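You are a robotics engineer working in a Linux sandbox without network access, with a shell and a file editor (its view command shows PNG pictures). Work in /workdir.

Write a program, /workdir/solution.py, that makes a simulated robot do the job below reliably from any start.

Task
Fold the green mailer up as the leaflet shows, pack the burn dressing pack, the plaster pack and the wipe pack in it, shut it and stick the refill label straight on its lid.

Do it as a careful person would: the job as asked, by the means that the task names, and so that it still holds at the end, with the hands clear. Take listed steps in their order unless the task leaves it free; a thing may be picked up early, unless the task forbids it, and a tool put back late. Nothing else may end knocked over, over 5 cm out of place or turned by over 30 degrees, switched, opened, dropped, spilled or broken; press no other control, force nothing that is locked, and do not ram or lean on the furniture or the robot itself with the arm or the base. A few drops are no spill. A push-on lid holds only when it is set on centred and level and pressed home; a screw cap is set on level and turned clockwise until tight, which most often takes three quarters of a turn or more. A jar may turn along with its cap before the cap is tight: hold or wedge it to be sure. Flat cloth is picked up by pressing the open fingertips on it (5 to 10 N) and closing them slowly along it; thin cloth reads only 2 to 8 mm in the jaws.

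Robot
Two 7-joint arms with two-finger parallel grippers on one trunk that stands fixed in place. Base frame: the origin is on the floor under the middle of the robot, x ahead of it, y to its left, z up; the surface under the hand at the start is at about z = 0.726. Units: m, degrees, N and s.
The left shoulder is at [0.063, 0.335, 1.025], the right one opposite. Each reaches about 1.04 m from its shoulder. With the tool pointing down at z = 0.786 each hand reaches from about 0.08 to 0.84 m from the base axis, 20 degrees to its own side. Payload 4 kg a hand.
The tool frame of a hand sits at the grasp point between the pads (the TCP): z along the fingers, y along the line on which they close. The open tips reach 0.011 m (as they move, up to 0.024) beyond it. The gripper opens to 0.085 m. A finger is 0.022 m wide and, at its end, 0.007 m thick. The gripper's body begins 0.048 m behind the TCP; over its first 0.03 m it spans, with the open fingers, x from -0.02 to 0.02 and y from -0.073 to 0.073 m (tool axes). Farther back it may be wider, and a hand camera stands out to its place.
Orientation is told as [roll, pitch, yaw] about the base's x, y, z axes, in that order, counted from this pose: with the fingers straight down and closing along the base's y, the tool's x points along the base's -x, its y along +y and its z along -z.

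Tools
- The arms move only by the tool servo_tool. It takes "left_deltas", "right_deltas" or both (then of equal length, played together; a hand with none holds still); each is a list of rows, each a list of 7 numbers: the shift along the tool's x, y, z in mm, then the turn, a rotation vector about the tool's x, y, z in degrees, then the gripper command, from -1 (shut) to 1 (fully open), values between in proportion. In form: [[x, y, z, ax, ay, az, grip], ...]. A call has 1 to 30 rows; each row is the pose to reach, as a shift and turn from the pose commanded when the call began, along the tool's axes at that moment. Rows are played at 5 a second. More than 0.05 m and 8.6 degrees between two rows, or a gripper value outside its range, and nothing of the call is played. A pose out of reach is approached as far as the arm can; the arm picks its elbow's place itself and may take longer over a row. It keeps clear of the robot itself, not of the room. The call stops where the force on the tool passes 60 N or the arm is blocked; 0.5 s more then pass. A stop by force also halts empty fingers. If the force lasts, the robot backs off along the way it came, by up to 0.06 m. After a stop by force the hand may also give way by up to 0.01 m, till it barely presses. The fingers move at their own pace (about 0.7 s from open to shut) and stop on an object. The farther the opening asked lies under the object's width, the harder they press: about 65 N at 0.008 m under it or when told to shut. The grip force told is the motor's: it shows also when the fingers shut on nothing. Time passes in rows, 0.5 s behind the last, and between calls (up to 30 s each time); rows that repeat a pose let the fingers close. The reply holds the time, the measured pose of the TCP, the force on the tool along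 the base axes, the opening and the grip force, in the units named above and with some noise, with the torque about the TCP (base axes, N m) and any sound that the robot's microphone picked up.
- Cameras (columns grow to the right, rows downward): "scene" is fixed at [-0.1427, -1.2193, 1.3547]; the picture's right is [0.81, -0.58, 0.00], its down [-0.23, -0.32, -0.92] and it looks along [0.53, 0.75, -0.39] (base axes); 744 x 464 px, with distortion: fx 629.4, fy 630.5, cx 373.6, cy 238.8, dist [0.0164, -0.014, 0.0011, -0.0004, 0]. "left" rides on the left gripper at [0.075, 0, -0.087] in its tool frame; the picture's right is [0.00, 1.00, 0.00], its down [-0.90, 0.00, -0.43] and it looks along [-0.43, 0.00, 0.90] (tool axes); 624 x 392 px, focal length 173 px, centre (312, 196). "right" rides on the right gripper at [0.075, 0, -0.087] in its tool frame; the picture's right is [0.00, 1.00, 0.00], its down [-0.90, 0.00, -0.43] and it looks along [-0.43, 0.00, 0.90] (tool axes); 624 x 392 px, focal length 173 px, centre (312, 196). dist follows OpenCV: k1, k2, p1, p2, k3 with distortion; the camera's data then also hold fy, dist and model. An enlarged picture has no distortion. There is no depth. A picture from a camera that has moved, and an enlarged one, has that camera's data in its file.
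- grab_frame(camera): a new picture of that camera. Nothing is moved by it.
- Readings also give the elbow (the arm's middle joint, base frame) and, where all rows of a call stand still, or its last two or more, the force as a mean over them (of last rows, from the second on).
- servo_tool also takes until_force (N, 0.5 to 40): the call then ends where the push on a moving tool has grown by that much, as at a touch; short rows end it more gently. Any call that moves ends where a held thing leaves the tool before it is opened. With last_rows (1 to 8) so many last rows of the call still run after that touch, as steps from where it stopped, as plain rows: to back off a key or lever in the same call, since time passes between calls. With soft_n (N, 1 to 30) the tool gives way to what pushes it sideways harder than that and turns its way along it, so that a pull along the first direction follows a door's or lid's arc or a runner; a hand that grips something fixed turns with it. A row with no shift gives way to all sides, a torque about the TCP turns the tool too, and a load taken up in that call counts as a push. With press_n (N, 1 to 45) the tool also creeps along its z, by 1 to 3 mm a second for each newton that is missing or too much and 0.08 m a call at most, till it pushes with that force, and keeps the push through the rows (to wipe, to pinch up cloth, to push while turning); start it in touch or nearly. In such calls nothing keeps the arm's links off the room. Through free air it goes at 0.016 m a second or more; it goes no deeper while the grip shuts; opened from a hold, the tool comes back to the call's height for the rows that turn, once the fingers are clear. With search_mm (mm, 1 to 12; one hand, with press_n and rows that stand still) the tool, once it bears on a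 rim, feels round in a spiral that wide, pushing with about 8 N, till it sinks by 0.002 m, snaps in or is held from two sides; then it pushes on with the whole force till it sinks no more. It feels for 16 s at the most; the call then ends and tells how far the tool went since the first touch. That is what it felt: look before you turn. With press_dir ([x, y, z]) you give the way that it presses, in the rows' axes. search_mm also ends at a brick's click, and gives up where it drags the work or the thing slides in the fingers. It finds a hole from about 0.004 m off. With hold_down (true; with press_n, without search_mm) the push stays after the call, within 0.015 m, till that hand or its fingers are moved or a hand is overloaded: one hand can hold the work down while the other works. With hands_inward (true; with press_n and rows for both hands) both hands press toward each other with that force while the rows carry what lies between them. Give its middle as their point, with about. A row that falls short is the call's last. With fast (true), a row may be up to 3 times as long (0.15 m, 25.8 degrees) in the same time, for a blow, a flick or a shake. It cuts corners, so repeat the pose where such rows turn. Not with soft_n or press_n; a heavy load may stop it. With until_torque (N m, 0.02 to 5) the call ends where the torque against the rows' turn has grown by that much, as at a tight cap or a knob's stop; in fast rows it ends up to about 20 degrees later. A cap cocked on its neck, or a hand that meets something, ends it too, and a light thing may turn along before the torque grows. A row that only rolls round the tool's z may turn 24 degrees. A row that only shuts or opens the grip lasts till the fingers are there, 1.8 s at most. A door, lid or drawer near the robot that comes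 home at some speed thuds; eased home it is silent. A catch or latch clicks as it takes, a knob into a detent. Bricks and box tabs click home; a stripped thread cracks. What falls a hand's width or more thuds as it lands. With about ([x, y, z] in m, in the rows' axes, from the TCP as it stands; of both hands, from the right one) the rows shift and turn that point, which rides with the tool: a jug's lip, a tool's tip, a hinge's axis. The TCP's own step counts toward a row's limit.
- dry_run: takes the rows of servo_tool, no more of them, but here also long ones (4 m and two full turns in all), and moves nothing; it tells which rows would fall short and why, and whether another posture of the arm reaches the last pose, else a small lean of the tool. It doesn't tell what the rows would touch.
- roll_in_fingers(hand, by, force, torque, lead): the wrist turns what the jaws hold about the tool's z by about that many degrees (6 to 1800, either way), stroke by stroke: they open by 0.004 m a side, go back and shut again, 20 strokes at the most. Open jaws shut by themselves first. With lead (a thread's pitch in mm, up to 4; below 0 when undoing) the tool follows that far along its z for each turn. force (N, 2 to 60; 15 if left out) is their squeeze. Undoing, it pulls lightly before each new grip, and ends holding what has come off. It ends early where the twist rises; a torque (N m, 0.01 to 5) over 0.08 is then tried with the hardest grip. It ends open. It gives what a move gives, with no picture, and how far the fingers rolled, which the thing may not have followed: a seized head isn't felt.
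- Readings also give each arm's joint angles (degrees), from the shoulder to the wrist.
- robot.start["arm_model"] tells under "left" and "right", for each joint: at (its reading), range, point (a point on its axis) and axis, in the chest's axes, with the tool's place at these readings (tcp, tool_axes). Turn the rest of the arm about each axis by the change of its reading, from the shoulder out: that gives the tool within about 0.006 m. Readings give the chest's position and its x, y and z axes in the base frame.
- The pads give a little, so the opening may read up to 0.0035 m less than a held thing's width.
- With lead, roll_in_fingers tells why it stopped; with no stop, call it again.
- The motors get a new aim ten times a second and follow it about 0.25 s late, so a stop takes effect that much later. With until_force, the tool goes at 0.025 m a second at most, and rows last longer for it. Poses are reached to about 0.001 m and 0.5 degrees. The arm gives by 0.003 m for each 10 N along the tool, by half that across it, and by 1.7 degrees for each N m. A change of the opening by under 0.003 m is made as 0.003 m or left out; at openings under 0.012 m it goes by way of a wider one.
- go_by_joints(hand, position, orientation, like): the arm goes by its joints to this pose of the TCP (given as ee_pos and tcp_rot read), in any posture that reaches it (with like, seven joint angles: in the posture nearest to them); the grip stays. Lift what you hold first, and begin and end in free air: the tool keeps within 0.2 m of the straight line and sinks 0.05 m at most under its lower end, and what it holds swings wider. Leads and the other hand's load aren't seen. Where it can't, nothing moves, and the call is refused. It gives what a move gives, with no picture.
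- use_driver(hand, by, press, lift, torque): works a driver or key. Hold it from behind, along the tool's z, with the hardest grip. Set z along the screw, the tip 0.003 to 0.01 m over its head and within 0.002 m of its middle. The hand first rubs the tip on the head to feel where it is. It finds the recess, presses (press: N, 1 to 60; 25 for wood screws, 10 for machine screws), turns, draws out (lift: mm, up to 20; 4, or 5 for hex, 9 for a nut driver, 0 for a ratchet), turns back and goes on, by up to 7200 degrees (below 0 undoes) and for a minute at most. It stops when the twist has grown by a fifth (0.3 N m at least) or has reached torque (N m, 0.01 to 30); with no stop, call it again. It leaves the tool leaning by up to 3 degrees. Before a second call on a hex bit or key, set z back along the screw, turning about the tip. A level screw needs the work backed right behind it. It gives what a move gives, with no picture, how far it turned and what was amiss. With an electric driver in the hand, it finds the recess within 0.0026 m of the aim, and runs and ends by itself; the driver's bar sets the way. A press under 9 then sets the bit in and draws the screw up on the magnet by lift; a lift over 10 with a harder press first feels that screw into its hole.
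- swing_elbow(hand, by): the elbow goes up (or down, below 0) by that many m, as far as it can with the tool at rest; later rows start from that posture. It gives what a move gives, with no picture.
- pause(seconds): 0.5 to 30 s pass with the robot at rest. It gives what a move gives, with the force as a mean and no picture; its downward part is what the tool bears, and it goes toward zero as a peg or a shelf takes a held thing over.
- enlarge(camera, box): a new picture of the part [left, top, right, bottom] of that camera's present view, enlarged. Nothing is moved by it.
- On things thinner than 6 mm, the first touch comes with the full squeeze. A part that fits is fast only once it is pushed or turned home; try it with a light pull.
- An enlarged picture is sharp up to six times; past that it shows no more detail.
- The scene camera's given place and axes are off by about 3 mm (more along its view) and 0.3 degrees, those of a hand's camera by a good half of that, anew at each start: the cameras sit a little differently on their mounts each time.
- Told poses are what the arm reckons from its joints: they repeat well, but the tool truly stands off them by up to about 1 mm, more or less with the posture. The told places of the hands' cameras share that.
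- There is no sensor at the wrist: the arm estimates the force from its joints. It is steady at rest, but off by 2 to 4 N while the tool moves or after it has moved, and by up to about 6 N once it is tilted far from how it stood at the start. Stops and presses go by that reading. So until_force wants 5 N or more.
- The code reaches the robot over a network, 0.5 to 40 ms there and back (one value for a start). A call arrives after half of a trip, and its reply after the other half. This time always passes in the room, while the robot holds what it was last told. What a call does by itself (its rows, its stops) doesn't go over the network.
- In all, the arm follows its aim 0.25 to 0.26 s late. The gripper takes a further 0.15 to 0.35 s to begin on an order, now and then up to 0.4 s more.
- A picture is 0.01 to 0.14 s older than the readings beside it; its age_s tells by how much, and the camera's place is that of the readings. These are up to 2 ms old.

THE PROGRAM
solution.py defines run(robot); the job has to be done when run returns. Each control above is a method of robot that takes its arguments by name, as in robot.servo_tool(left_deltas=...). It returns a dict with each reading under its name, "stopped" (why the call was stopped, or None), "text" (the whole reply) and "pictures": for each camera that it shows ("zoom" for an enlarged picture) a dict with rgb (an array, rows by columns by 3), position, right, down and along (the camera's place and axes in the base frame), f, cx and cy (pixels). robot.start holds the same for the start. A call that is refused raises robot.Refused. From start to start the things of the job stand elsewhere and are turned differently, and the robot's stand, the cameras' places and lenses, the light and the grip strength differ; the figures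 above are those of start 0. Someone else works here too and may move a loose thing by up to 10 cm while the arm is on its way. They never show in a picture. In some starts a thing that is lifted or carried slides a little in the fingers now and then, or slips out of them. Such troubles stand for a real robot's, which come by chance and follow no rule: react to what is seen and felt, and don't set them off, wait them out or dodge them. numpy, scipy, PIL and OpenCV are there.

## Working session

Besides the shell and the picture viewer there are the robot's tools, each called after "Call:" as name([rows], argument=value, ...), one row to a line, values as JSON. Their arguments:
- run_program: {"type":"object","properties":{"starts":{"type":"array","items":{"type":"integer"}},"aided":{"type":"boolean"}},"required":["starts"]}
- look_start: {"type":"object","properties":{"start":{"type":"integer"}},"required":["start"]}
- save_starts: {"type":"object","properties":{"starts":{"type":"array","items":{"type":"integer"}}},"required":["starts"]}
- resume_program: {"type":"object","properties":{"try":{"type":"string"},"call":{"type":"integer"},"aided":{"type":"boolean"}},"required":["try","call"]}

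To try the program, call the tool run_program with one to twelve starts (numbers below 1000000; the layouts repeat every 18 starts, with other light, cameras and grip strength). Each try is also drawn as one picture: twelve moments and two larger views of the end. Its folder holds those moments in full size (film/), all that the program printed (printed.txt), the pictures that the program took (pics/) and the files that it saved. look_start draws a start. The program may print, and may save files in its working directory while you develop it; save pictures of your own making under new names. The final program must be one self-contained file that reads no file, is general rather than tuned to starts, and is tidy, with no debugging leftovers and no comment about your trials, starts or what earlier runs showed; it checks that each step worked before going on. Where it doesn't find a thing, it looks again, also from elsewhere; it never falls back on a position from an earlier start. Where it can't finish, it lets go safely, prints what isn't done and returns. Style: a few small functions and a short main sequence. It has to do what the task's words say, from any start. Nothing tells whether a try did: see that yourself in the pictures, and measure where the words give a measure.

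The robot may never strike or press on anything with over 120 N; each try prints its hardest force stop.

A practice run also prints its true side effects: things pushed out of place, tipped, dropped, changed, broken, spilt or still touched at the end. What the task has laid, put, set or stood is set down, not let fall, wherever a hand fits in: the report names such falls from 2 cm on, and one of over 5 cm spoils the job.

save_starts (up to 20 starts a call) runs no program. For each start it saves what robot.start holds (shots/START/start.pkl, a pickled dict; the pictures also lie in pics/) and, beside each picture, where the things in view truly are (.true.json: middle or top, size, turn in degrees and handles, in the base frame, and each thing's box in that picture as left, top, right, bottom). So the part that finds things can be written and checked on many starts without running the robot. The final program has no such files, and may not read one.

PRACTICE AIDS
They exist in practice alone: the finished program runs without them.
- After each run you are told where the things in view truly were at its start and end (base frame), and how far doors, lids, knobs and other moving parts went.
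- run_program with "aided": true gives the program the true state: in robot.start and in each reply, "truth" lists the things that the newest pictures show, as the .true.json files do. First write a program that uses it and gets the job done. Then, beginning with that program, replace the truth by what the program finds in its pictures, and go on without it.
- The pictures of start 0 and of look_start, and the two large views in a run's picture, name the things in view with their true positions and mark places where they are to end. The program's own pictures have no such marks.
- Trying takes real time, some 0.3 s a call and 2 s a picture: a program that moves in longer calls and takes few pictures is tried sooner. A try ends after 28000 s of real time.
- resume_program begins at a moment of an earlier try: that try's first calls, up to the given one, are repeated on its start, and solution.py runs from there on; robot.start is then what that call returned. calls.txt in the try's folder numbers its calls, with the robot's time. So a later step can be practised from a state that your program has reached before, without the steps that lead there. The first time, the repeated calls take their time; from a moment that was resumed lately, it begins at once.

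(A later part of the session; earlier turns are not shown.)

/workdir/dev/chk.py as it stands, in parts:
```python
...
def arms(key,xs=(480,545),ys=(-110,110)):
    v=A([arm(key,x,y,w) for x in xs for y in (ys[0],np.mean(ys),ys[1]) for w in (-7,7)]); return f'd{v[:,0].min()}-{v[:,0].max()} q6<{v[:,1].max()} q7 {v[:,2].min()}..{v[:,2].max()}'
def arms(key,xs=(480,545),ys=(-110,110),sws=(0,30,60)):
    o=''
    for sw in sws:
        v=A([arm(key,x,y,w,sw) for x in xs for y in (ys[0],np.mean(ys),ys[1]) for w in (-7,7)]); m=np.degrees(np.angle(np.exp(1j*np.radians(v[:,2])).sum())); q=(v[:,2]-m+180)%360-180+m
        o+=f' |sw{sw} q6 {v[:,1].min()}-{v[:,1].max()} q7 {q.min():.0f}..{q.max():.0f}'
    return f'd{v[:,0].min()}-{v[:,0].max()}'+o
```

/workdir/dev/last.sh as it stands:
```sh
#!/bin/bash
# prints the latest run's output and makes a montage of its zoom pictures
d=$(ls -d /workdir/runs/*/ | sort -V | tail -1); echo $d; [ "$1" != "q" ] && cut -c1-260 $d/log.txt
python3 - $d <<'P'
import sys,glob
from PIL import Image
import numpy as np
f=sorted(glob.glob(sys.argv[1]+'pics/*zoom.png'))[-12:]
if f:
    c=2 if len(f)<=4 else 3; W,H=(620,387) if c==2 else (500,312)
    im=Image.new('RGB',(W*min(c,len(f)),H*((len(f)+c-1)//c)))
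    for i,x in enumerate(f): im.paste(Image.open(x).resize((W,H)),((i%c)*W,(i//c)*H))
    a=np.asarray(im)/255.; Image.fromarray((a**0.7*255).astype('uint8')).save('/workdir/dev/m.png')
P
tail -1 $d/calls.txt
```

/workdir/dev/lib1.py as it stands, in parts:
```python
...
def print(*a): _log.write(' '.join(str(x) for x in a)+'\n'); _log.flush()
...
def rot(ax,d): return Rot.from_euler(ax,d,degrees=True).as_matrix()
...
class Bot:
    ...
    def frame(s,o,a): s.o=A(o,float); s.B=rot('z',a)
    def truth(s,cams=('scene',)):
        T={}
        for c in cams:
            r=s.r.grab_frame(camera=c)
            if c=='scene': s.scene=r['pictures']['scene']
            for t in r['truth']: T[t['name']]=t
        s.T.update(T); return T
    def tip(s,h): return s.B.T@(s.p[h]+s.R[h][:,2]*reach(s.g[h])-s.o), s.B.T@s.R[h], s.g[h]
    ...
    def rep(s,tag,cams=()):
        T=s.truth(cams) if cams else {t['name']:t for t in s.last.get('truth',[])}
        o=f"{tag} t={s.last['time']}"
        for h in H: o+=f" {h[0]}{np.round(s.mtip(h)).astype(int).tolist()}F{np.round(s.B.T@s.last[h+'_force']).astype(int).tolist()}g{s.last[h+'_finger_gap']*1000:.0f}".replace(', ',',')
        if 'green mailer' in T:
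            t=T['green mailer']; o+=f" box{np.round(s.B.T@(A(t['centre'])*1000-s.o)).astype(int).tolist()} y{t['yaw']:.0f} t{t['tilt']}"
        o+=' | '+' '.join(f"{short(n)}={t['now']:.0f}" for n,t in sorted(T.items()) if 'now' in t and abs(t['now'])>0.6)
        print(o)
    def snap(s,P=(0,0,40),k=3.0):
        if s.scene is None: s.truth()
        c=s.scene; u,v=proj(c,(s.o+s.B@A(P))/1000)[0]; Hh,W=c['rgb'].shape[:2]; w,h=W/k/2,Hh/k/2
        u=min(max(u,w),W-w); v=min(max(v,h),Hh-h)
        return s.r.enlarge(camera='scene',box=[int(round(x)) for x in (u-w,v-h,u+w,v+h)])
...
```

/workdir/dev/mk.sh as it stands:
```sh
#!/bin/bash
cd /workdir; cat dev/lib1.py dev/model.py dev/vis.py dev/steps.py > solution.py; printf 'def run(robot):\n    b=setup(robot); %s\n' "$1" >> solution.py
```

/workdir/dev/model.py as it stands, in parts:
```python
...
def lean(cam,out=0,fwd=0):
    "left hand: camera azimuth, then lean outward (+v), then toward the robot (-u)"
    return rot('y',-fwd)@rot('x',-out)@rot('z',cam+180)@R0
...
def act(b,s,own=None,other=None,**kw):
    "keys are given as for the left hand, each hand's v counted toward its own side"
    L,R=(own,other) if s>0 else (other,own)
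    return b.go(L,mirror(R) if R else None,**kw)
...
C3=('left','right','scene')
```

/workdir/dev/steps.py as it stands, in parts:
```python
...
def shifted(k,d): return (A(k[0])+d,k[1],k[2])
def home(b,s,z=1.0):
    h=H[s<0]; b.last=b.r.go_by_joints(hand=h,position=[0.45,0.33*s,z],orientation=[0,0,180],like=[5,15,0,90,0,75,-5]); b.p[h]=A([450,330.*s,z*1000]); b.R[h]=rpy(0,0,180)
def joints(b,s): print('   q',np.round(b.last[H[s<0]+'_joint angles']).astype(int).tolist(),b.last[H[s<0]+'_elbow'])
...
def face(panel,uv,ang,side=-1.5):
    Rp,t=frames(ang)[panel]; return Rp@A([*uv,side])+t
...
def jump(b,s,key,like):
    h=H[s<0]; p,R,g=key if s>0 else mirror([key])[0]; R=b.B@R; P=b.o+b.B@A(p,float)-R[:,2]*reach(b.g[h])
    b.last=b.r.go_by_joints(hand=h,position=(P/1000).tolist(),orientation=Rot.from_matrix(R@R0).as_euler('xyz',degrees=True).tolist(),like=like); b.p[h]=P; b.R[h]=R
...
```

```bash
cd /workdir
cat > dev/ik.py <<'E'
import pickle,numpy as np
from scipy.spatial.transform import Rotation as Rot
S0=pickle.load(open('/workdir/shots/12/start.pkl','rb'))
def rodr(a,t):
    K=np.array([[0,-a[2],a[1]],[a[2],0,-a[0]],[-a[1],a[0],0]]); return np.eye(3)+np.sin(t)*K+(1-np.cos(t))*K@K
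class Kin:
    def __init__(s,h,S=S0):
        m=S['arm_model'][h]; s.at=np.radians(m['at']); c=np.array(S['chest position']); s.P=(np.array(m['point'])+c)*1000; s.A=np.array(m['axis']); s.A/=np.linalg.norm(s.A,axis=1)[:,None]
        s.tcp=(np.array(m['tcp'])+c)*1000; s.R=np.array(m['tool_axes']).T; s.rng=np.radians(m['range'])
    def fk(s,q):
        R=np.eye(3); t=np.zeros(3); P=[]; A=[]
        for p,a,d in zip(s.P,s.A,q-s.at):
            P.append(R@p+t); A.append(R@a); Q=rodr(a,d); t=t+R@(p-Q@p); R=R@Q
        x=R@s.tcp+t; P=np.array(P); A=np.array(A)
        return x,R@s.R,np.vstack([np.cross(A,x-P).T/1000,A.T]),P
    def swivel(s,q):
        P=s.fk(q)[3]; e=P[5]-P[1]; e/=np.linalg.norm(e); up=np.array([0,0,1])-e*e[2]; d=P[3]-P[1]; return np.degrees(np.arctan2(d@np.cross(up,e),d@up))*np.sign(P[1,1])
    def step(s,q,p,R,W=np.ones(7),lam=1e-4,it=3):
        for _ in range(it):
            x,Q,J,_=s.fk(q); e=np.r_[(p-x)/1000,Rot.from_matrix(R@Q.T).as_rotvec()]
            q=q+W*(J.T@np.linalg.solve((J*W)@J.T+lam*np.eye(6),e))
        return q
if __name__=='__main__':
    K={h:Kin(h) for h in ('left','right')}
    for r in ('032','033'):
      for h,q0,rows,q1,txt in pickle.load(open(f'/workdir/runs/{r}_start12/rec.pkl','rb')):
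        if np.abs(np.array(q1)-q0).max()<25 or 'stopped in' in txt: continue
        k=K[h]; q=np.radians(q0)
        for p,R in rows[1:]: q=k.step(q,p,R)
        print(h[0],len(rows),'sw0 %.0f real %.0f emu %.0f'%(k.swivel(np.radians(q0)),k.swivel(np.radians(q1)),k.swivel(q)),np.round(q1).astype(int),np.round(np.degrees(q)-q1).astype(int))
E
python3 dev/ik.py
```

```text
l 10 sw0 36 real 20 emu 20 [  4  45 -28 102  17  34  52] [0 0 0 0 0 0 0]
l 21 sw0 20 real 17 emu 17 [ 23  53 -20  77  20  54  42] [0 0 0 0 0 0 0]
l 18 sw0 20 real 23 emu 23 [ -8  76 -22  47 -25  70   8] [0 0 0 0 0 0 0]
l 16 sw0 23 real 16 emu 16 [ -2  53 -20  98 -44  22  -8] [0 0 0 0 0 0 0]
l 11 sw0 16 real -25 emu -25 [ 53  53  32  92 -46  22 -76] [0 0 0 0 0 0 0]
l 16 sw0 -25 real 20 emu 21 [-19  50 -26  97 -37  36   6] [ 0  0 -1  0  1  0 -1]
l 5 sw0 20 real 29 emu 29 [-45  44 -42 104 -38  40  36] [0 0 0 0 0 0 0]
l 13 sw0 3 real -30 emu -28 [ 61  45  44  86 -23  49 -15] [-1  0 -2  1  1 -1 -1]
l 9 sw0 -30 real -2 emu -1 [  8  36   4 110 -68  34  50] [-1  0 -2  0  0 -1  0]
l 9 sw0 -3 real 6 emu 6 [-19  62  -6 106 -83  62  83] [0 0 0 0 0 0 0]
l 27 sw0 10 real -28 emu -29 [ 56  52  38  96 -43  32   2] [0 0 0 0 0 0 0]
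l 16 sw0 0 real 12 emu 11 [ 20  41 -16  92  24  42  42] [ 0  0  0  1  0 -1  0]
r 16 sw0 0 real 11 emu 11 [ 16  39 -16  96  24  40  44] [0 0 0 0 0 0 0]
r 11 sw0 10 real 23 emu 23 [-14  58 -26  71  35  53 123] [0 0 0 0 0 0 0]
r 26 sw0 23 real 28 emu 28 [ 16  51 -35  80  40  55 118] [ 0  0  0  0  0 -1  0]
r 15 sw0 27 real 24 emu 25 [-12  35 -40 104  36  46 134] [-1  0 -1  0  1  0 -1]
r 11 sw0 24 real 24 emu 24 [ -5  64 -25  56  33  61 121] [0 0 0 0 0 0 0]
r 15 sw0 26 real 24 emu 24 [-12  35 -41 104  36  46 133] [0 0 0 0 0 0 1]
r 27 sw0 22 real 27 emu 27 [ 16  51 -34  80  39  54 118] [0 0 0 0 0 0 0]
r 14 sw0 26 real 24 emu 24 [-12  35 -41 104  36  46 134] [0 0 0 0 0 0 0]
l 15 sw0 11 real 21 emu 21 [ -1  44 -27  66   5  69  70] [0 0 0 0 0 0 0]
r 15 sw0 24 real 20 emu 20 [ -4  43 -26  67   4  69  73] [ 0 -1  0  1  0 -1  1]
l 15 sw0 21 real -7 emu -7 [ 39  36  13  86   1  46 -34] [0 0 0 0 0 0 0]
r 15 sw0 20 real -7 emu -7 [ 36  34  13  90   0  44 -30] [ 0  0  0  1  0 -1  0]
l 11 sw0 -7 real 40 emu -61 [  26   66  -42  130  128  100 -162] [  74   11  106    3 -136 -128   86]
r 11 sw0 -7 real -53 emu -55 [ 92  72  56 138 -16 -39 -63] [ 1  2  2  0  3  1 -4]
l 12 sw0 40 real 73 emu 52 [ -48   57 -104  118   68   60  -73] [ -3 -15  13   0 -15 -18  14]
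r 12 sw0 -53 real 82 emu -2 [ -52   62 -109  119 -110  -67  109] [  63  -53  122    2  251   29 -255]
```

```bash
cd /workdir
cat >> dev/steps.py <<'E'
def leaf(b):
    act(b,1,[([b.tip('left')[0][0],b.tip('left')[0][1],250],)]); b.frame([0,0,b.o[2]],0); y=b.T['green mailer']['centre'][1]*1000
    act(b,-1,[([740,130-y,110],lean(0,0,60))]); b.r.grab_frame(camera='right'); b.r.enlarge(camera='right',box=[156,60,468,256]); home(b,-1)
def label(b,az=40):
    t=b.T['refill label']; b.frame(A(t['centre'])*1000,t['yaw']+90)
    def K(u,z,g,tilt=10): return ([u,0,z],rot('y',tilt)@rot('z',-az)@lean(-90,0,90),g)
    k=K(-34,0,24); jump(b,-1,shifted(k,[-60,50,60]),[60,60,20,100,-60,-40,-30]); joints(b,-1)
    act(b,-1,[K(-70,-2,24)]); act(b,-1,[K(-34,-2,24),k],v=8); b.snap((0,0,0),4); act(b,-1,[K(-34,0,0)]*4)
    def rp(n): b.rep(n); print(b.truth(C3).get('refill label')); b.snap((-40,0,20),4)
    rp('grip'); print(b.last['right_finger_gap'])
    act(b,-1,[K(-34,15,0)],v=4); rp('up15'); act(b,-1,[K(-34,50,0)],v=4); rp('up50'); act(b,-1,[K(-130,70,0,0)],v=10); rp('away'); act(b,-1,[K(-130,70,0,35)],v=10); rp('tilt')
    act(b,-1,[K(-130,70,40,0)]*4); rp('open')
    act(b,-1,[K(-130,70,40,40)]*4); rp('open tilt')
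E
dev/mk.sh 'leaf(b); label(b)'
```

```text
(no output)
```

Call:
run_program(starts=[12], aided=true)

```text
start 12: the program crashed; ended at 25 s after 12 calls; force stops 0; side effects: none; picture: runs/035_start12/film.png
truly, at the start (base frame, m): green mailer middle [0.617, 0.078, 0.726], turned -88.0 degrees; burn dressing pack middle [0.692, -0.373, 0.737], turned 144.0 degrees; green mailer inside top [0.621, 0.078, 0.728], turned -88.0 degrees; plaster pack middle [0.741, -0.306, 0.737], turned 142.0 degrees; wipe pack middle [0.642, -0.442, 0.737], turned 146.0 degrees; refill label middle [0.638, 0.397, 0.8], turned -102.0 degrees; green mailer right inner wall middle [0.624, -0.13, 0.726], turned to 0.0 degrees (shut 90.0, open 0.0); green mailer right front ear middle [0.527, -0.047, 0.726], turned to -0.0 degrees (shut 90.0, open 0.0); green mailer right wall top middle [0.623, -0.092, 0.726], turned to 0.0 degrees (shut 90.0, open 0.0); green mailer left front ear middle [0.519, 0.198, 0.726], turned to -0.0 degrees (shut 90.0, open 0.0); green mailer front wall middle [0.522, 0.075, 0.726], turned to 0.0 degrees (shut 90.0, open 0.0); green mailer right outer wall middle [0.621, -0.055, 0.726], turned to 0.0 degrees (shut 90.0, open 0.0); refill tray middle [0.692, -0.373, 0.732], turned 144.0 degrees; green mailer left outer wall middle [0.613, 0.211, 0.726], turned to 0.0 degrees (shut 90.0, open 0.0); green mailer left wall top middle [0.612, 0.249, 0.726], turned to 0.0 degrees (shut 90.0, open 0.0); green mailer left inner wall middle [0.611, 0.286, 0.726], turned to 0.0 degrees (shut 90.0, open 0.0)
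truly, at the end (base frame, m): green mailer middle [0.617, 0.078, 0.726], turned -88.0 degrees; burn dressing pack middle [0.692, -0.373, 0.737], turned 144.0 degrees; green mailer inside top [0.621, 0.078, 0.728], turned -88.0 degrees; plaster pack middle [0.741, -0.306, 0.737], turned 142.0 degrees; wipe pack middle [0.642, -0.442, 0.737], turned 146.0 degrees; refill label middle [0.638, 0.397, 0.8], turned -102.0 degrees; green mailer left front ear middle [0.519, 0.198, 0.726], turned to -0.0 degrees (shut 90.0, open 0.0); green mailer left inner wall middle [0.611, 0.286, 0.726], turned to 0.0 degrees (shut 90.0, open 0.0); green mailer left wall top middle [0.612, 0.249, 0.726], turned to 0.0 degrees (shut 90.0, open 0.0); green mailer left outer wall middle [0.613, 0.211, 0.726], turned to 0.0 degrees (shut 90.0, open 0.0); label feeder middle [0.674, 0.389, 0.762], turned -102.0 degrees; green mailer front wall middle [0.522, 0.075, 0.726], turned to 0.0 degrees (shut 90.0, open 0.0); refill tray middle [0.692, -0.373, 0.732], turned 144.0 degrees; green mailer left back ear middle [0.708, 0.204, 0.726], turned to 0.0 degrees (shut 90.0, open 0.0); green mailer right inner wall middle [0.624, -0.13, 0.726], turned to 0.0 degrees (shut 90.0, open 0.0); green mailer right front ear middle [0.527, -0.047, 0.726], turned to -0.0 degrees (shut 90.0, open 0.0)
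truly, parts that move: green mailer right inner wall turns from 90 (shut) to 0 (open) degrees: 0 at the start, 0 to 0 on the way, 0 at the end; green mailer right front ear turns from 90 (shut) to 0 (open) degrees: -0 at the start, -0 to -0 on the way, -0 at the end; green mailer right wall top turns from 90 (shut) to 0 (open) degrees: 0 at the start, 0 to 0 on the way, 0 at the end; green mailer left front ear turns from 90 (shut) to 0 (open) degrees: -0 at the start, -0 to -0 on the way, -0 at the end; green mailer front wall turns from 90 (shut) to 0 (open) degrees: 0 at the start, 0 to 0 on the way, 0 at the end; green mailer right outer wall turns from 90 (shut) to 0 (open) degrees: 0 at the start, 0 to 0 on the way, 0 at the end; green mailer left outer wall turns from 90 (shut) to 0 (open) degrees: 0 at the start, 0 to 0 on the way, 0 at the end; green mailer left wall top turns from 90 (shut) to 0 (open) degrees: 0 at the start, 0 to 0 on the way, 0 at the end
Traceback (most recent call last):
  File "solution.py", line 460, in run
    b=setup(robot); leaf(b); label(b)
                             ~~~~~^^^
  File "solution.py", line 452, in label
    k=K(-34,0,24); jump(b,-1,shifted(k,[-60,50,60]),[60,60,20,100,-60,-40,-30]); joints(b,-1)
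                   ~~~~^^^^^^^^^^^^^^^^^^^^^^^^^^^^^^^^^^^^^^^^^^^^^^^^^^^^^^^^
  File "solution.py", line 338, in jump
    b.last=b.r.go_by_joints(hand=h,position=(P/1000).tolist(),orientation=Rot.from_matrix(R@R0).as_euler('xyz',degrees=True).tolist(),like=like); b.p[h]=P; b.R[h]=R
           ~~~~~~~~~~~~~~~~^^^^^^^^^^^^^^^^^^^^^^^^^^^^^^^^^^^^^^^^^^^^^^^^^^^^^^^^^^^^^^^^^^^^^^^^^^^^^^^^^^^^^^^^^^^^^^^^^^^^^^^^^^^^^^^^^^^^^
Refused: it found no way there; nothing moved
```

```bash
cd /workdir && dev/last.sh
```

```text
/workdir/runs/035_start12/
11 25.4 s go_by_joints
```

View /workdir/dev/m.png

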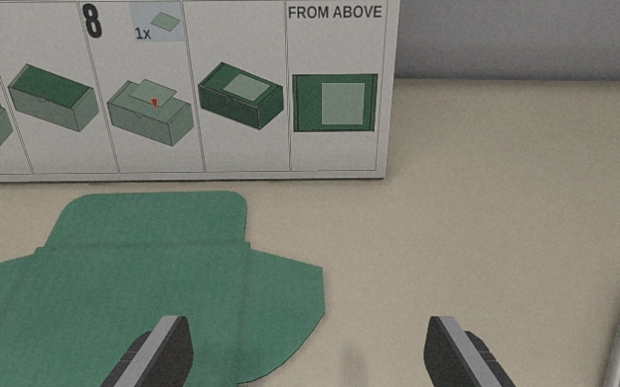

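```bash
cd /workdir
mkdir -p src && cat > src/a_model.py <<'E'
"""Folds the green mailer, packs the three packs in it, shuts it and labels its lid.

Lengths are in mm and angles in degrees. A thing's frame is a dict with x, y, z and yaw; that
of the mailer also holds the angle of each crease. Its origin is on the table under the middle
of the base panel, with u toward the lid, v to the left and h up. Hand poses are written in such
a frame for the left hand; the right hand takes their mirror image.
"""
import itertools
import re

import cv2
import numpy as np
from scipy import ndimage
from scipy.spatial.transform import Rotation

LEFT, RIGHT = 1, -1
HANDS = {LEFT: "left", RIGHT: "right"}
DOWN = np.diag([-1.0, 1.0, -1.0])


class Trouble(Exception):
    """A step did not go as it should."""


def check(good, complaint):
    if not good:
        raise Trouble(complaint)


# ---------------------------------------------------------------- geometry

def vec(*values):
    return np.array(values, float)


def rot(axis, angle):
    return Rotation.from_euler(axis, angle, degrees=True).as_matrix()


def heading(angle):
    return vec(np.cos(np.radians(angle)), np.sin(np.radians(angle)))


def azimuth(direction):
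    return np.degrees(np.arctan2(direction[1], direction[0]))


def wrap(angle, period=360):
    return (angle + period / 2) % period - period / 2


def level(points, z):
    """Puts points of the plane at a height."""
    points = np.asarray(points, float)
    return np.concatenate([points, np.full(points.shape[:-1] + (1,), z)], -1)


def origin(frame):
    return vec(frame["x"], frame["y"], frame["z"])


def to_world(frame, points):
    return np.asarray(points) @ rot("z", frame["yaw"]).T + origin(frame)


def to_frame(frame, points):
    return (points - origin(frame)) @ rot("z", frame["yaw"])


def lean(camera, out=0, near=0):
    """Tool axes: fingers down, camera at an azimuth, wrist leant outward and toward the robot."""
    return rot("y", -near) @ rot("x", -out) @ rot("z", camera + 180) @ DOWN


def overreach(gap):
    """How far the fingertips stand beyond the TCP at an opening."""
    return np.sqrt(57.5 ** 2 - (gap / 2 - 5.7) ** 2) - 33


class Pose:
    """The point between the ends of the fingers, the tool's axes and the opening."""

    def __init__(self, tip, axes, gap=0):
        self.tip, self.axes, self.gap = vec(*tip), axes, gap

    def tcp(self):
        return self.tip - self.axes[:, 2] * overreach(self.gap)

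    def moved(self, *shift):
        return Pose(self.tip + shift, self.axes, self.gap)

    def backed(self, distance):
        return self.moved(*(-distance * self.axes[:, 2]))

    def opened(self, gap):
        return Pose(self.tip, self.axes, gap)

    def turned(self, turn, pivot=(0, 0, 0)):
        return Pose(turn @ (self.tip - pivot) + pivot, turn @ self.axes, self.gap)

    def mirrored(self, side=RIGHT):
        flip = np.diag([1.0, side, 1.0])
        return Pose(flip @ self.tip, flip @ self.axes @ flip, self.gap)

    def placed(self, frame, side):
        return self.mirrored(side).turned(rot("z", frame["yaw"])).moved(*origin(frame))

    def toward(self, other, part):
        turn = Rotation.from_matrix(self.axes.T @ other.axes).as_rotvec()
        return Pose(self.tip + part * (other.tip - self.tip),
                    self.axes @ Rotation.from_rotvec(part * turn).as_matrix(),
                    self.gap + part * (other.gap - self.gap))


# ---------------------------------------------------------------- the mailer's panels

def mailer_panels():
    """For each panel: its parent, a point on its crease, the way across that, its outline."""
    def whole(half):
        return half + [(u, -v) for u, v in half[::-1]]

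    panels = {
        "base": (None, None, None, whole([(-62, 98.4), (61.5, 98.4)])),
        "front": ("base", (-62, 0), (-1, 0),
                  whole([(-62, 95), (-130, 95), (-130, 11), (-122, 8), (-119, 0.1)])),
        "back": ("base", (61.5, 0), (1, 0), whole([(61.5, 95), (130.3, 95)])),
        "lid": ("back", (130.3, 0), (1, 0), whole([(130.3, 87.3), (250, 87.3)])),
        "tuck": ("lid", (250, 0), (1, 0),
                 whole([(250, 82), (292, 82), (302, 79), (309.5, 71.5), (312.5, 61)]))}
    ear = [(64.5, 95), (63.5, 110), (63.5, 148), (67, 151.5), (111.5, 151.5), (125.5, 127),
           (127.5, 95)]
    wing = [(132.5, 87), (134.5, 101), (142, 114), (159, 131), (182, 146), (221, 146), (241, 87)]
    for side, hand in HANDS.items():
        for name, parent, outline in (
                ("front_ear", "front", [(-u, v) for u, v in ear]),
                ("back_ear", "back", ear),
                ("outer", "base", [(-61.5, 98.4), (-61.5, 167.3), (61.5, 167.3), (61.5, 98.4)]),
                ("top", hand + "_outer", [(-57, 167.3), (-57, 174.3), (57, 174.3), (57, 167.3)]),
                ("inner", hand + "_top", [(-57, 174.3), (-54.5, 239.5), (54.5, 239.5), (57, 174.3)]),
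                ("wing", "lid", wing)):
            panels[f"{hand}_{name}"] = (parent, (0, side * outline[0][1]), (0, side),
                                        [(u, side * v) for u, v in outline])
    return panels


PANELS = mailer_panels()
CARD = 3.0


def panel_frames(creases):
    """The turn and the shift that take each panel's mid-plane from flat to folded."""
    frames = {"base": (np.eye(3), vec(0, 0, CARD / 2))}
    for name, (parent, point, way, _) in PANELS.items():
        if parent:
            fold = cv2.Rodrigues(vec(way[1], -way[0], 0) * np.radians(creases.get(name, 0)))[0]
            turn, shift = frames[parent]
            point = vec(*point, 0)
            frames[name] = (turn @ fold, shift + turn @ (point - fold @ point))
    return frames


def tip_extent(axes, direction):
    """How far the ends of the shut fingers reach from their middle in a direction."""
    return abs(direction @ axes) @ (11, 4, 0)


def pushing(panel, spot, axes, **creases):
    """The pose in which shut fingers touch a spot on a panel's outer face."""
    turn, shift = panel_frames(creases)[panel]
    return Pose(turn @ vec(*spot, -CARD / 2 - tip_extent(axes, turn[:, 2])) + shift, axes)


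def pinching(panel, spot, flat_axes, **creases):
    """The pose of a hand that pinched a spot of the flat blank and went along with the panel."""
    turn, shift = panel_frames(creases)[panel]
    return Pose((*spot, 0), flat_axes).turned(turn).moved(*shift)


E
cat > src/b_motion.py <<'E'
# ---------------------------------------------------------------- moving

class Arm:
    """One arm's kinematics, for many postures at a time."""

    def __init__(self, start, side):
        model, chest = start["arm_model"][HANDS[side]], vec(*start["chest position"])
        self.side = side
        self.zero, self.limits = vec(*model["at"]), vec(*model["range"])
        self.points, self.axes = (chest + model["point"]) * 1000, vec(*model["axis"])
        self.tcp, self.tool = (chest + model["tcp"]) * 1000, vec(*model["tool_axes"]).T

    def follow(self, postures, pose, rounds=2):
        """Takes postures to a pose by the least turn of the joints, as the servo does."""
        for _ in range(rounds):
            turn, shift, points, axes = np.tile(np.eye(3), (len(postures), 1, 1)), 0, [], []
            for point, axis, angle in zip(self.points, self.axes, (postures - self.zero).T):
                points.append(turn @ point + shift)
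                axes.append(turn @ axis)
                turn = turn @ Rotation.from_rotvec(np.outer(angle, axis), degrees=True).as_matrix()
                shift = points[-1] - turn @ point
            tcp, points, axes = turn @ self.tcp + shift, np.stack(points, 1), np.stack(axes, 1)
            effect = np.concatenate([np.cross(axes, tcp[:, None] - points) / 1000, axes], 2)
            twist = Rotation.from_matrix(pose.axes @ (turn @ self.tool).swapaxes(1, 2))
            miss = np.hstack([(pose.tcp() - tcp) / 1000, twist.as_rotvec()])
            gram = effect.swapaxes(1, 2) @ effect + 1e-4 * np.eye(6)
            step = np.degrees(effect @ np.linalg.solve(gram, miss[..., None]))[..., 0]
            postures = postures + step / np.maximum(1, abs(step).max(1, keepdims=True) / 25)
        return postures, points[:, 3], np.linalg.norm(miss, axis=1) * 1000

    def rehearse(self, rows, now, elbow_room):
        """Postures to begin these rows in, the one that keeps farthest from all limits first."""
        seeds = itertools.product((-30, 30), (50,), range(-90, 91, 30), (90,), (-120, 0, 120),
                                  (-60, 60), (0,))
        first = wrap(self.follow(vec(now, *seeds), rows[0], 25)[0])
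        postures, margin = first, np.where(first[:, 1] > 5, 22.0, -99.0)
        for row in rows:
            postures, elbow, miss = self.follow(postures, row)
            spare = np.minimum(postures - self.limits[:, 0], self.limits[:, 1] - postures)
            margin = np.min([margin, spare.min(1), abs(postures[:, 5]), elbow_room(elbow) / 4,
                             postures[:, 3] - 12, np.where(miss < 30, 99, -99)], 0)
        return first[np.argsort(0.02 * np.linalg.norm(first - now, axis=1) - margin)]


def fill_in(paths, step, turn=8):
    """Cuts paths of equal length into rows that are short enough, in step with each other."""
    rows = {side: [] for side in paths}
    for legs in zip(*(zip(path, path[1:]) for path in paths.values())):
        count = int(np.ceil(max(
            max(np.linalg.norm(b.tip - a.tip) / step, 1,
                np.degrees(Rotation.from_matrix(a.axes.T @ b.axes).magnitude()) / turn)
            for a, b in legs) - 1e-6))
        for side, (a, b) in zip(paths, legs):
            rows[side] += [a.toward(b, (k + 1) / count) for k in range(count)]
    return rows


class Rig:
    """The robot, with the poses last asked of its hands and what they hold."""

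    def __init__(self, robot):
        self.robot, self.reply = robot, robot.start
        self.arms = {side: Arm(robot.start, side) for side in HANDS}
        self.aim = {side: self.measured(side, self.gap(side)) for side in HANDS}
        self.holding, self.clicks, self.table_ends = set(), 0, {LEFT: 520, RIGHT: 700}

    def call(self, control, **arguments):
        try:
            self.reply = getattr(self.robot, control)(**arguments)
        except self.robot.Refused as refusal:
            raise Trouble(f"{control} was refused: {refusal}") from None
        self.clicks += self.reply["text"].count("click")
        return self.reply

    def reading(self, side, name):
        return np.array(self.reply[f"{HANDS[side]}_{name}"], float)

    def gap(self, side):
        return float(self.reading(side, "finger_gap")) * 1000

    def measured(self, side, gap):
        axes = rot("xyz", self.reading(side, "tcp_rot")) @ DOWN
        return Pose(self.reading(side, "ee_pos") * 1000, axes, gap).backed(-overreach(gap))

    def wait(self, seconds):
        self.call("pause", seconds=seconds)

    def play(self, rows, **options):
        """One servo call. Gives the number of rows that are dealt with."""
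        def delta(aim, pose):
            turn = Rotation.from_matrix(aim.axes.T @ pose.axes).as_rotvec(degrees=True)
            shift = (pose.tcp() - aim.tcp()) @ aim.axes
            return vec(*shift, *turn, np.clip(pose.gap / 42.5 - 1, -1, 1)).round(4).tolist()

        for side, poses in rows.items():
            options[HANDS[side] + "_deltas"] = [delta(self.aim[side], pose) for pose in poses]
        reply = self.call("servo_tool", **options)
        stopped, short = reply["stopped"], "out of reach" in reply["text"]
        for side, poses in rows.items():
            astray = stopped or short or "press_n" in options
            self.aim[side] = self.measured(side, poses[-1].gap) if astray else poses[-1]
        for side in self.holding:
            check(self.gap(side) > 1.5 and self.reading(side, "grasp_force") > 1, "the hold slipped")
        if stopped and "left the tool" in reply["text"]:
            return max(int(re.search(r"stopped in row (\d+)", reply["text"])[1]) - 2, 0)
        check(not stopped, f"a move stopped: {stopped}")
        for side, poses in rows.items():
            check(not short or np.linalg.norm(self.aim[side].tip - poses[-1].tip) < 10,
                  "a pose is out of reach")
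        return len(poses)

    def follow(self, paths, step=35, turn=8, **options):
        """Moves hands through poses of the base frame; paths maps a side to its poses."""
        count = max(map(len, paths.values()))
        paths = {side: path + path[-1:] * (count - len(path)) for side, path in paths.items()}
        while all(paths.values()):
            rows = fill_in({side: [self.aim[side], *paths[side]] for side in paths}, step, turn)
            done = self.play({side: rows[side][:30] for side in rows}, **options)
            paths = {side: rows[side][done:] for side in rows}

    def move(self, frame, paths, **options):
        """Moves hands through poses of a thing's frame."""
        self.follow({side: [pose.placed(frame, side) for pose in path]
                     for side, path in paths.items()}, **options)

    def jaws(self, side, gap):
        """Sets the opening in one step, with the TCP at rest."""
        aim = self.aim[side]
        self.play({side: [aim.backed(overreach(aim.gap) - overreach(gap)).opened(gap)] * 3})

    def prepare(self, frame, side, path):
        """Goes to the first pose of a path, in a posture from which the rest can be followed."""
        def elbow_room(elbow):
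            return np.min([self.table_ends[side] - side * elbow[:, 1] - 50,
                           side * (elbow[:, 1] - 0.6 * frame["y"]) - 30,
                           elbow[:, 2] - frame["z"] - 120], 0)

        path = [pose.placed(frame, side) for pose in path]
        first = path[0].opened(self.aim[side].gap)
        rows = fill_in({side: [first, first, *path]}, 25)[side]
        postures = self.arms[side].rehearse(rows, self.reading(side, "joint angles"), elbow_room)
        self.call("go_by_joints", hand=HANDS[side], position=(first.tcp() / 1000).tolist(),
                  orientation=Rotation.from_matrix(first.axes @ DOWN).as_euler(
                      "xyz", degrees=True).tolist(), like=postures[0].tolist())
        self.aim[side] = self.measured(side, first.gap) if self.reply["stopped"] else first
        check(not self.reply["stopped"], "the arm was stopped on its way")

    def pinch(self, frame, grips, gap, distance, aside=(0, 0, 0)):
        """Comes onto card along the fingers and shuts the jaws; grips maps a side to a pose."""
        wide = {side: pose.opened(gap).moved(*aside) for side, pose in grips.items()}
        self.move(frame, {side: [wide[side].backed(distance)] for side in grips})
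        self.move(frame, {side: [wide[side]] for side in grips}, until_force=10)
        self.move(frame, {side: [wide[side].toward(pose, 0.5)] + [pose] * 4
                          for side, pose in grips.items()})
        for side in grips:
            check(1.5 < self.gap(side) < 5, "the jaws missed the card")
        self.holding |= set(grips)

    def release(self, sides, gap, distance):
        """Opens the jaws and backs off along the fingers."""
        self.holding -= set(sides)
        self.follow({side: [self.aim[side].opened(gap)] * 4 for side in sides})
        self.follow({side: [self.aim[side].backed(distance)] for side in sides}, step=15)


E
cat > src/e_fold.py <<'E'
# ---------------------------------------------------------------- folding the mailer

HOLD = Pose((-62, 45, 42), lean(-90, 30))


def aloft(axes, gap=0):
    """A pose beside the mailer and higher than its open lid."""
    return Pose((-20, 230, 310), axes, gap)


def hold_front(rig, box, side):
    """Pinches the front wall and stands it upright, which holds the whole mailer."""
    way = [aloft(lean(-90, 20, 15), 60), HOLD.opened(60).backed(80)]
    rig.prepare(box, side, way + [HOLD])
    rig.move(box, {side: way})
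    rig.pinch(box, {side: HOLD}, 60, 40, aside=(-60 * heading(box["front"])[0], 0, 0))


def leave_front(rig, box, side):
    rig.release([side], 50, 60)
    rig.move(box, {side: [aloft(lean(-90, 20, 15))]})


def fold_front(rig, bench, box):
    """One hand presses on the base; the other comes up under the overhanging front wall."""
    lifter = RIGHT if box["y"] > 0 else LEFT
    ramp, pressing = lean(0, 0, 35), lean(-90, 30)

    def under_edge(angle, depth):
        edge = vec(-62, 30, 0) + rot("y", angle) @ (-68, 0, 0)
        return Pose(edge + ramp @ (-11, 0, depth), ramp)

    def on_face(angle, near):
        return pushing("front", (-119, 30), lean(0, 0, near), front=angle)

    press = Pose((50, 50, CARD + 1 + tip_extent(pressing, vec(0, 0, 1))), pressing)
    down = [aloft(lean(-90, 20, 15)), press.moved(0, 0, 40), press.moved(0, 0, 9), press]
    come = [aloft(lean(0, 0, 10)), Pose((-100, 60, 130), lean(0, 0, 15)),
            Pose((-155, 30, 40), ramp), Pose((-155, 30, -25), ramp)]
    fold = ([under_edge(-4, 18)] + [under_edge(a, 18 - a / 8) for a in range(0, 56, 5)]
            + [on_face(a, np.interp(a, (60, 110), (35, 15))) for a in range(62, 147, 7)])
    leave = [on_face(a, 15) for a in range(140, 60, -10)] + [Pose((-115, 30, 55), lean(0, 0, 15))]
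    rig.prepare(box, lifter, come + fold + leave + come[1::-1])
    rig.prepare(box, -lifter, down)
    rig.move(box, {lifter: come})
    rig.move(box, {-lifter: down})
    rig.move(box, {-lifter: [press] * 6}, press_n=35, hold_down=True,
             press_dir=(-press.mirrored(-lifter).axes[2]).tolist())
    rig.move(box, {lifter: fold}, step=8)
    rig.wait(10)
    rig.move(box, {lifter: leave}, step=12)
    rig.move(box, {lifter: come[1::-1], -lifter: [press.moved(0, 0, 90), down[0]]})
    look(rig, box, front=78)
    check(box["front"] > 60, "the front wall does not stand")


def fold_back(rig, bench, box):
    """The left hand tips the blank up; the right takes a back ear and creases the wall by it."""
    def tipped(pose, part):
        return pose.turned(rot("x", 15 * part), (0, -200, 0)).turned(rot("z", 12 * part))

    def on_ear(back, ear=0):
        pose = pinching("left_back_ear", (104, 126), rot("y", 90) @ lean(-90, 60),
                        back=back, left_back_ear=ear)
        return tipped(pose, max(1 - back / 55, 0)).moved(min(back / 3, 30), 0, 0)

    come = [aloft(lean(-90, 50, -10)), on_ear(0).opened(45).backed(60).moved(0, 0, 40)]
    fold = [on_ear(a, np.interp(a, (120, 150), (0, -35))) for a in range(0, 151, 10)]
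    ease = [on_ear(*angles) for angles in ((140, -20), (130, 0), (120, 10), (105, 5), (92, 0))]
    leave = [ease[-1].backed(90), aloft(lean(-90, 30, 10))]
    hold_front(rig, box, LEFT)
    rig.prepare(box, RIGHT, come + fold + ease + leave)
    rig.move(box, {RIGHT: come})
    rig.move(box, {LEFT: [tipped(HOLD.mirrored(), 1).mirrored()]}, turn=3)
    rig.pinch(box, {RIGHT: fold[0]}, 45, 45)
    leave_front(rig, box, LEFT)
    rig.move(box, {RIGHT: fold}, turn=5)
    rig.wait(10)
    rig.move(box, {RIGHT: ease}, turn=5)
    rig.release([RIGHT], 40, 55)
    rig.move(box, {RIGHT: leave})
    box["x"] += 30
    look(rig, box, back=85, front=77)
    check(box["back"] > 65, "the back wall does not stand")


def carry(rig, box, side, place):
    """Slides the mailer, held by its front wall, to another place."""
    box.update(place)
    rig.move(box, {side: [HOLD]}, step=12, turn=3)


def fold_ears(rig, bench, box, side):
    """Sweeps both ears of a side far inward with a fingertip, so that they spring back square."""
    def front(angle):
        return pushing("left_front_ear", (-98, 140), lean(-90, 10 - angle / 16),
                       front=90, left_front_ear=angle)

    def back(angle):
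        axes = lean(np.interp(angle, (30, 140), (0, 80)), np.interp(angle, (55, 165), (45, 5)),
                    np.interp(angle, (0, 50, 165), (-10, 5, 24)))
        return pushing("left_back_ear", (82, 140), axes, left_back_ear=angle,
                       back=np.interp(angle, (0, 30, 90, 165), (88, 92, 86, 80)))

    sweep = [*range(0, 166, 15), *[165] * 12, 150, 120, 90, 70]
    come = [aloft(lean(-90, 10, 10)), front(0).moved(-25, 0, 70)]
    fold = ([front(0).moved(-25, 0, 0)] + [front(a) for a in sweep] + [front(70).moved(0, 10, 70)]
            + [back(0).moved(*shift) for shift in ((0, 70, 50), (35, 45, 10), (35, 0, 0))]
            + [back(a) for a in sweep] + [back(70).moved(-20, 60, 60)])
    leave = [aloft(lean(0, 25, 15))]
    hold_front(rig, box, -side)
    carry(rig, box, -side, bench.place_for_side(box, side))
    rig.prepare(box, side, come + fold + leave)
    rig.move(box, {side: come})
    rig.move(box, {side: fold}, step=13)
    rig.move(box, {side: leave})
    leave_front(rig, box, -side)
    ears = {f"{HANDS[side]}_{wall}_ear": 90 for wall in ("front", "back")}
    look(rig, box, front=box["front"], back=box["back"], **ears)
    check(all(box[ear] > 50 for ear in ears), "an ear still stands out")


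def across(out):
    """Tool axes with the jaws across a side wall, leaning clear of the lid."""
    return rot("x", -out) @ lean(0, 0, 15)


def raise_side(rig, bench, box, side):
    """One hand tips the mailer up; the other takes the end of the side wall and creases it."""
    pivot, tilt = (200, 12) if side == RIGHT else (100, 18)

    def tipped(pose, outer):
        return pose.turned(rot("x", tilt * max(1 - outer / 35, 0)), (0, -pivot, 0))

    def on_wall(outer, bend=0):
        return tipped(pinching("left_inner", (-12, 222), across(90), left_outer=outer,
                               left_top=bend / 2, left_inner=bend / 2), outer)

    angles = (0, 9, 18, 27, 35, 45, 55, 65, 75, 85, 92, 95)
    come = [aloft(across(45)), on_wall(0).opened(45).backed(45).moved(0, 0, 40)]
    fold = [on_wall(a, min(a / 7, 5, 95 - a)) for a in angles]
    hold = [tipped(HOLD.mirrored(), a).mirrored() for a in angles]
    ease = [on_wall(a) for a in (85, 75, 65, 58)]
    leave = [aloft(across(25))]
    hold_front(rig, box, -side)
    rig.prepare(box, side, come + fold + ease + leave)
    rig.move(box, {side: come})
    rig.move(box, {-side: hold[:1]}, turn=4)
    rig.pinch(box, {side: fold[0]}, 45, 35)
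    rig.move(box, {side: fold, -side: hold}, turn=5)
    rig.wait(4)
    rig.move(box, {side: ease}, turn=5)
    rig.release([side], 40, 40)
    rig.move(box, {side: leave})
    leave_front(rig, box, -side)
    outer = HANDS[side] + "_outer"
    look(rig, box, front=box["front"], back=box["back"], **{outer: 48})
    check(box[outer] > 30, "the side wall does not stand")


def stand_back_wall(rig, box, side):
    """Pushes the back wall upright by the tuck flap, so that the side wall can pass its ear."""
    axes = lean(-90, 50)
    behind = 95 + 200 * heading(box["back"])[0]
    come = [aloft(lean(-90, 40, 10)), Pose((behind, 140, 250), axes), Pose((behind, 60, 195), axes)]
    push = [Pose((u, 60, 203), axes) for u in (45, 50, 55, 60, 65, 75)]
    leave = [Pose((75, 140, 250), axes), come[0]]
    rig.prepare(box, side, come + push + leave)
    rig.move(box, {side: come})
    rig.move(box, {side: push}, step=10)
    rig.move(box, {side: leave})


def roll_side(rig, bench, box, side):
    """Open jaws roll the inner wall over the ears and squeeze it in; then its top is pressed."""
    def jaw(v, h, out, gap):
        return Pose(vec(-12, v, h) + across(out)[:, 1] * gap / 2, across(out), gap)

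    come = [aloft(across(45), 64), jaw(245, 130, 66, 64), jaw(245, 75, 66, 64), jaw(210, 34, 66, 64)]
    roll = [jaw(*row) for row in (
        (150, 36, 66, 64), (125, 37, 66, 64), (101, 37, 62, 64), (100, 36, 45, 64),
        (100, 35, 35, 60), (100, 32, 25, 52), (100, 28, 18, 45), (100, 22, 12, 40),
        (100, 17, 5, 36), (100, 15, 0, 32), (100, 15, 0, 22), (100, 15, 0, 10),
        *[(98.5, 15, 0, 7)] * 6)]
    seat = [Pose((-10, 95, h), across(0), 22) for h in (15, 15, 15, 6, 6, 6, 20)]
    leave = [seat[0].backed(100), aloft(across(20))]
    hold_front(rig, box, -side)
    if side == RIGHT:
        stand_back_wall(rig, box, side)
    rig.prepare(box, side, come + roll + leave)
    rig.clicks = 0
    rig.move(box, {side: come})
    rig.move(box, {side: roll}, step=7, turn=4)
    rig.move(box, {side: seat}, step=3)
    rig.move(box, {side: leave}, step=20)
    leave_front(rig, box, -side)
    walls = {f"{HANDS[side]}_{wall}": 90 for wall in ("outer", "top", "inner")}
    look(rig, box, front=88, back=87, **walls)
    check(rig.clicks and box[HANDS[side] + "_outer"] > 75, "the side wall's tabs are not home")


def centre_box(rig, bench, box):
    """Slides the box to where both hands can work on its lid."""
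    place = bench.place_for_lid(box)
    hold_front(rig, box, RIGHT)
    carry(rig, box, RIGHT, place)
    leave_front(rig, box, RIGHT)
    look(rig, box)
    check(np.hypot(box["x"] - place["x"], box["y"] - place["y"]) < 20, "the box did not come along")


E
cat > src/g_lid.py <<'E'
# ---------------------------------------------------------------- shutting the lid

def fold_wings(rig, bench, box):
    """Both hands fold a wing each and tilt the lid till the wings are inside the side walls."""
    def on_wing(wing, lid=0):
        return pinching("left_wing", (212, 124), rot("y", 90) @ lean(-90, 12),
                        back=90, lid=lid, left_wing=wing)

    come = [aloft(lean(-90, 12, 10), 50), on_wing(0).opened(50).moved(0, 60, 60)]
    fold = ([on_wing(a) for a in range(3, 95, 7)]
            + [on_wing(np.interp(a, (25, 50), (94, 90)), a) for a in range(5, 51, 5)])
    free = fold[-1].opened(22).backed(32)
    leave = [free.moved(0, 70, 10), Pose((-40, 200, 180), lean(0, 10, 25)), aloft(lean(0, 10, 15))]
    for side in HANDS:
        rig.prepare(box, side, come + fold + [free] + leave)
    rig.move(box, dict.fromkeys(HANDS, come))
    rig.pinch(box, dict.fromkeys(HANDS, on_wing(0)), 50, 35)
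    rig.move(box, dict.fromkeys(HANDS, fold))
    rig.wait(8)
    rig.release(HANDS, 22, 32)
    rig.move(box, dict.fromkeys(HANDS, leave), step=20)
    box.update(left_wing=90, right_wing=90)
    look(rig, box, lid=40)
    check(box["lid"] > 20, "the wings are not inside the walls")


def shut_lid(rig, bench, box):
    """The right hand folds the tuck flap and leads it in; a left fingertip brings the lid down."""
    def on_lid(lid, spot=(190, 30)):
        return pushing("lid", spot, lean(0, 20), back=90, lid=lid)

    def on_tuck(lid, tuck):
        return pinching("tuck", (272, 68), rot("y", 90) @ lean(90, 90), back=90, lid=lid, tuck=tuck)

    start = max(45, box["lid"] + 3)
    angles = [(start, a) for a in range(0, 111, 10)] + [(a, 110) for a in np.linspace(start, 68, 7)]
    behind = [aloft(lean(0, 15, 10)), Pose((70, 30, 290), lean(0, 20, 10)),
              on_lid(box["lid"] - 15).moved(15, 0, 0), on_lid(start)]
    come = [aloft(on_tuck(start, 0).axes), on_tuck(start, 0).opened(60).backed(90)]
    fold = [on_tuck(*pair) for pair in angles]
    leave = [fold[-1].moved(0, 110, 40), aloft(on_tuck(start, 60).axes)]
    shut = [on_lid(a) for a in (72, 78, 84, 90, 93)]
    home = on_lid(90, (238, 0))
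    press = [shut[-1].moved(0, 0, 20), home.moved(0, 0, 40), *[home.moved(0, 0, -7)] * 4,
             home.moved(0, 0, 30)]
    rig.prepare(box, LEFT, behind + shut + press)
    rig.prepare(box, RIGHT, come + fold + leave)
    rig.move(box, {LEFT: behind}, step=20)
    rig.move(box, {RIGHT: come})
    rig.pinch(box, {RIGHT: fold[0]}, 60, 30)
    rig.move(box, {LEFT: [on_lid(lid) for lid, _ in angles], RIGHT: fold}, turn=6)
    rig.release([RIGHT], 9, 30)
    rig.move(box, {RIGHT: leave})
    rig.move(box, {LEFT: shut}, step=4)
    rig.move(box, {LEFT: press}, step=6)
    rig.move(box, {LEFT: behind[:1]})
    box["tuck"] = 90
    look(rig, box, lid=90)
    check(box["lid"] > 86, "the lid is not shut")


E
```

```text
(no output)
```

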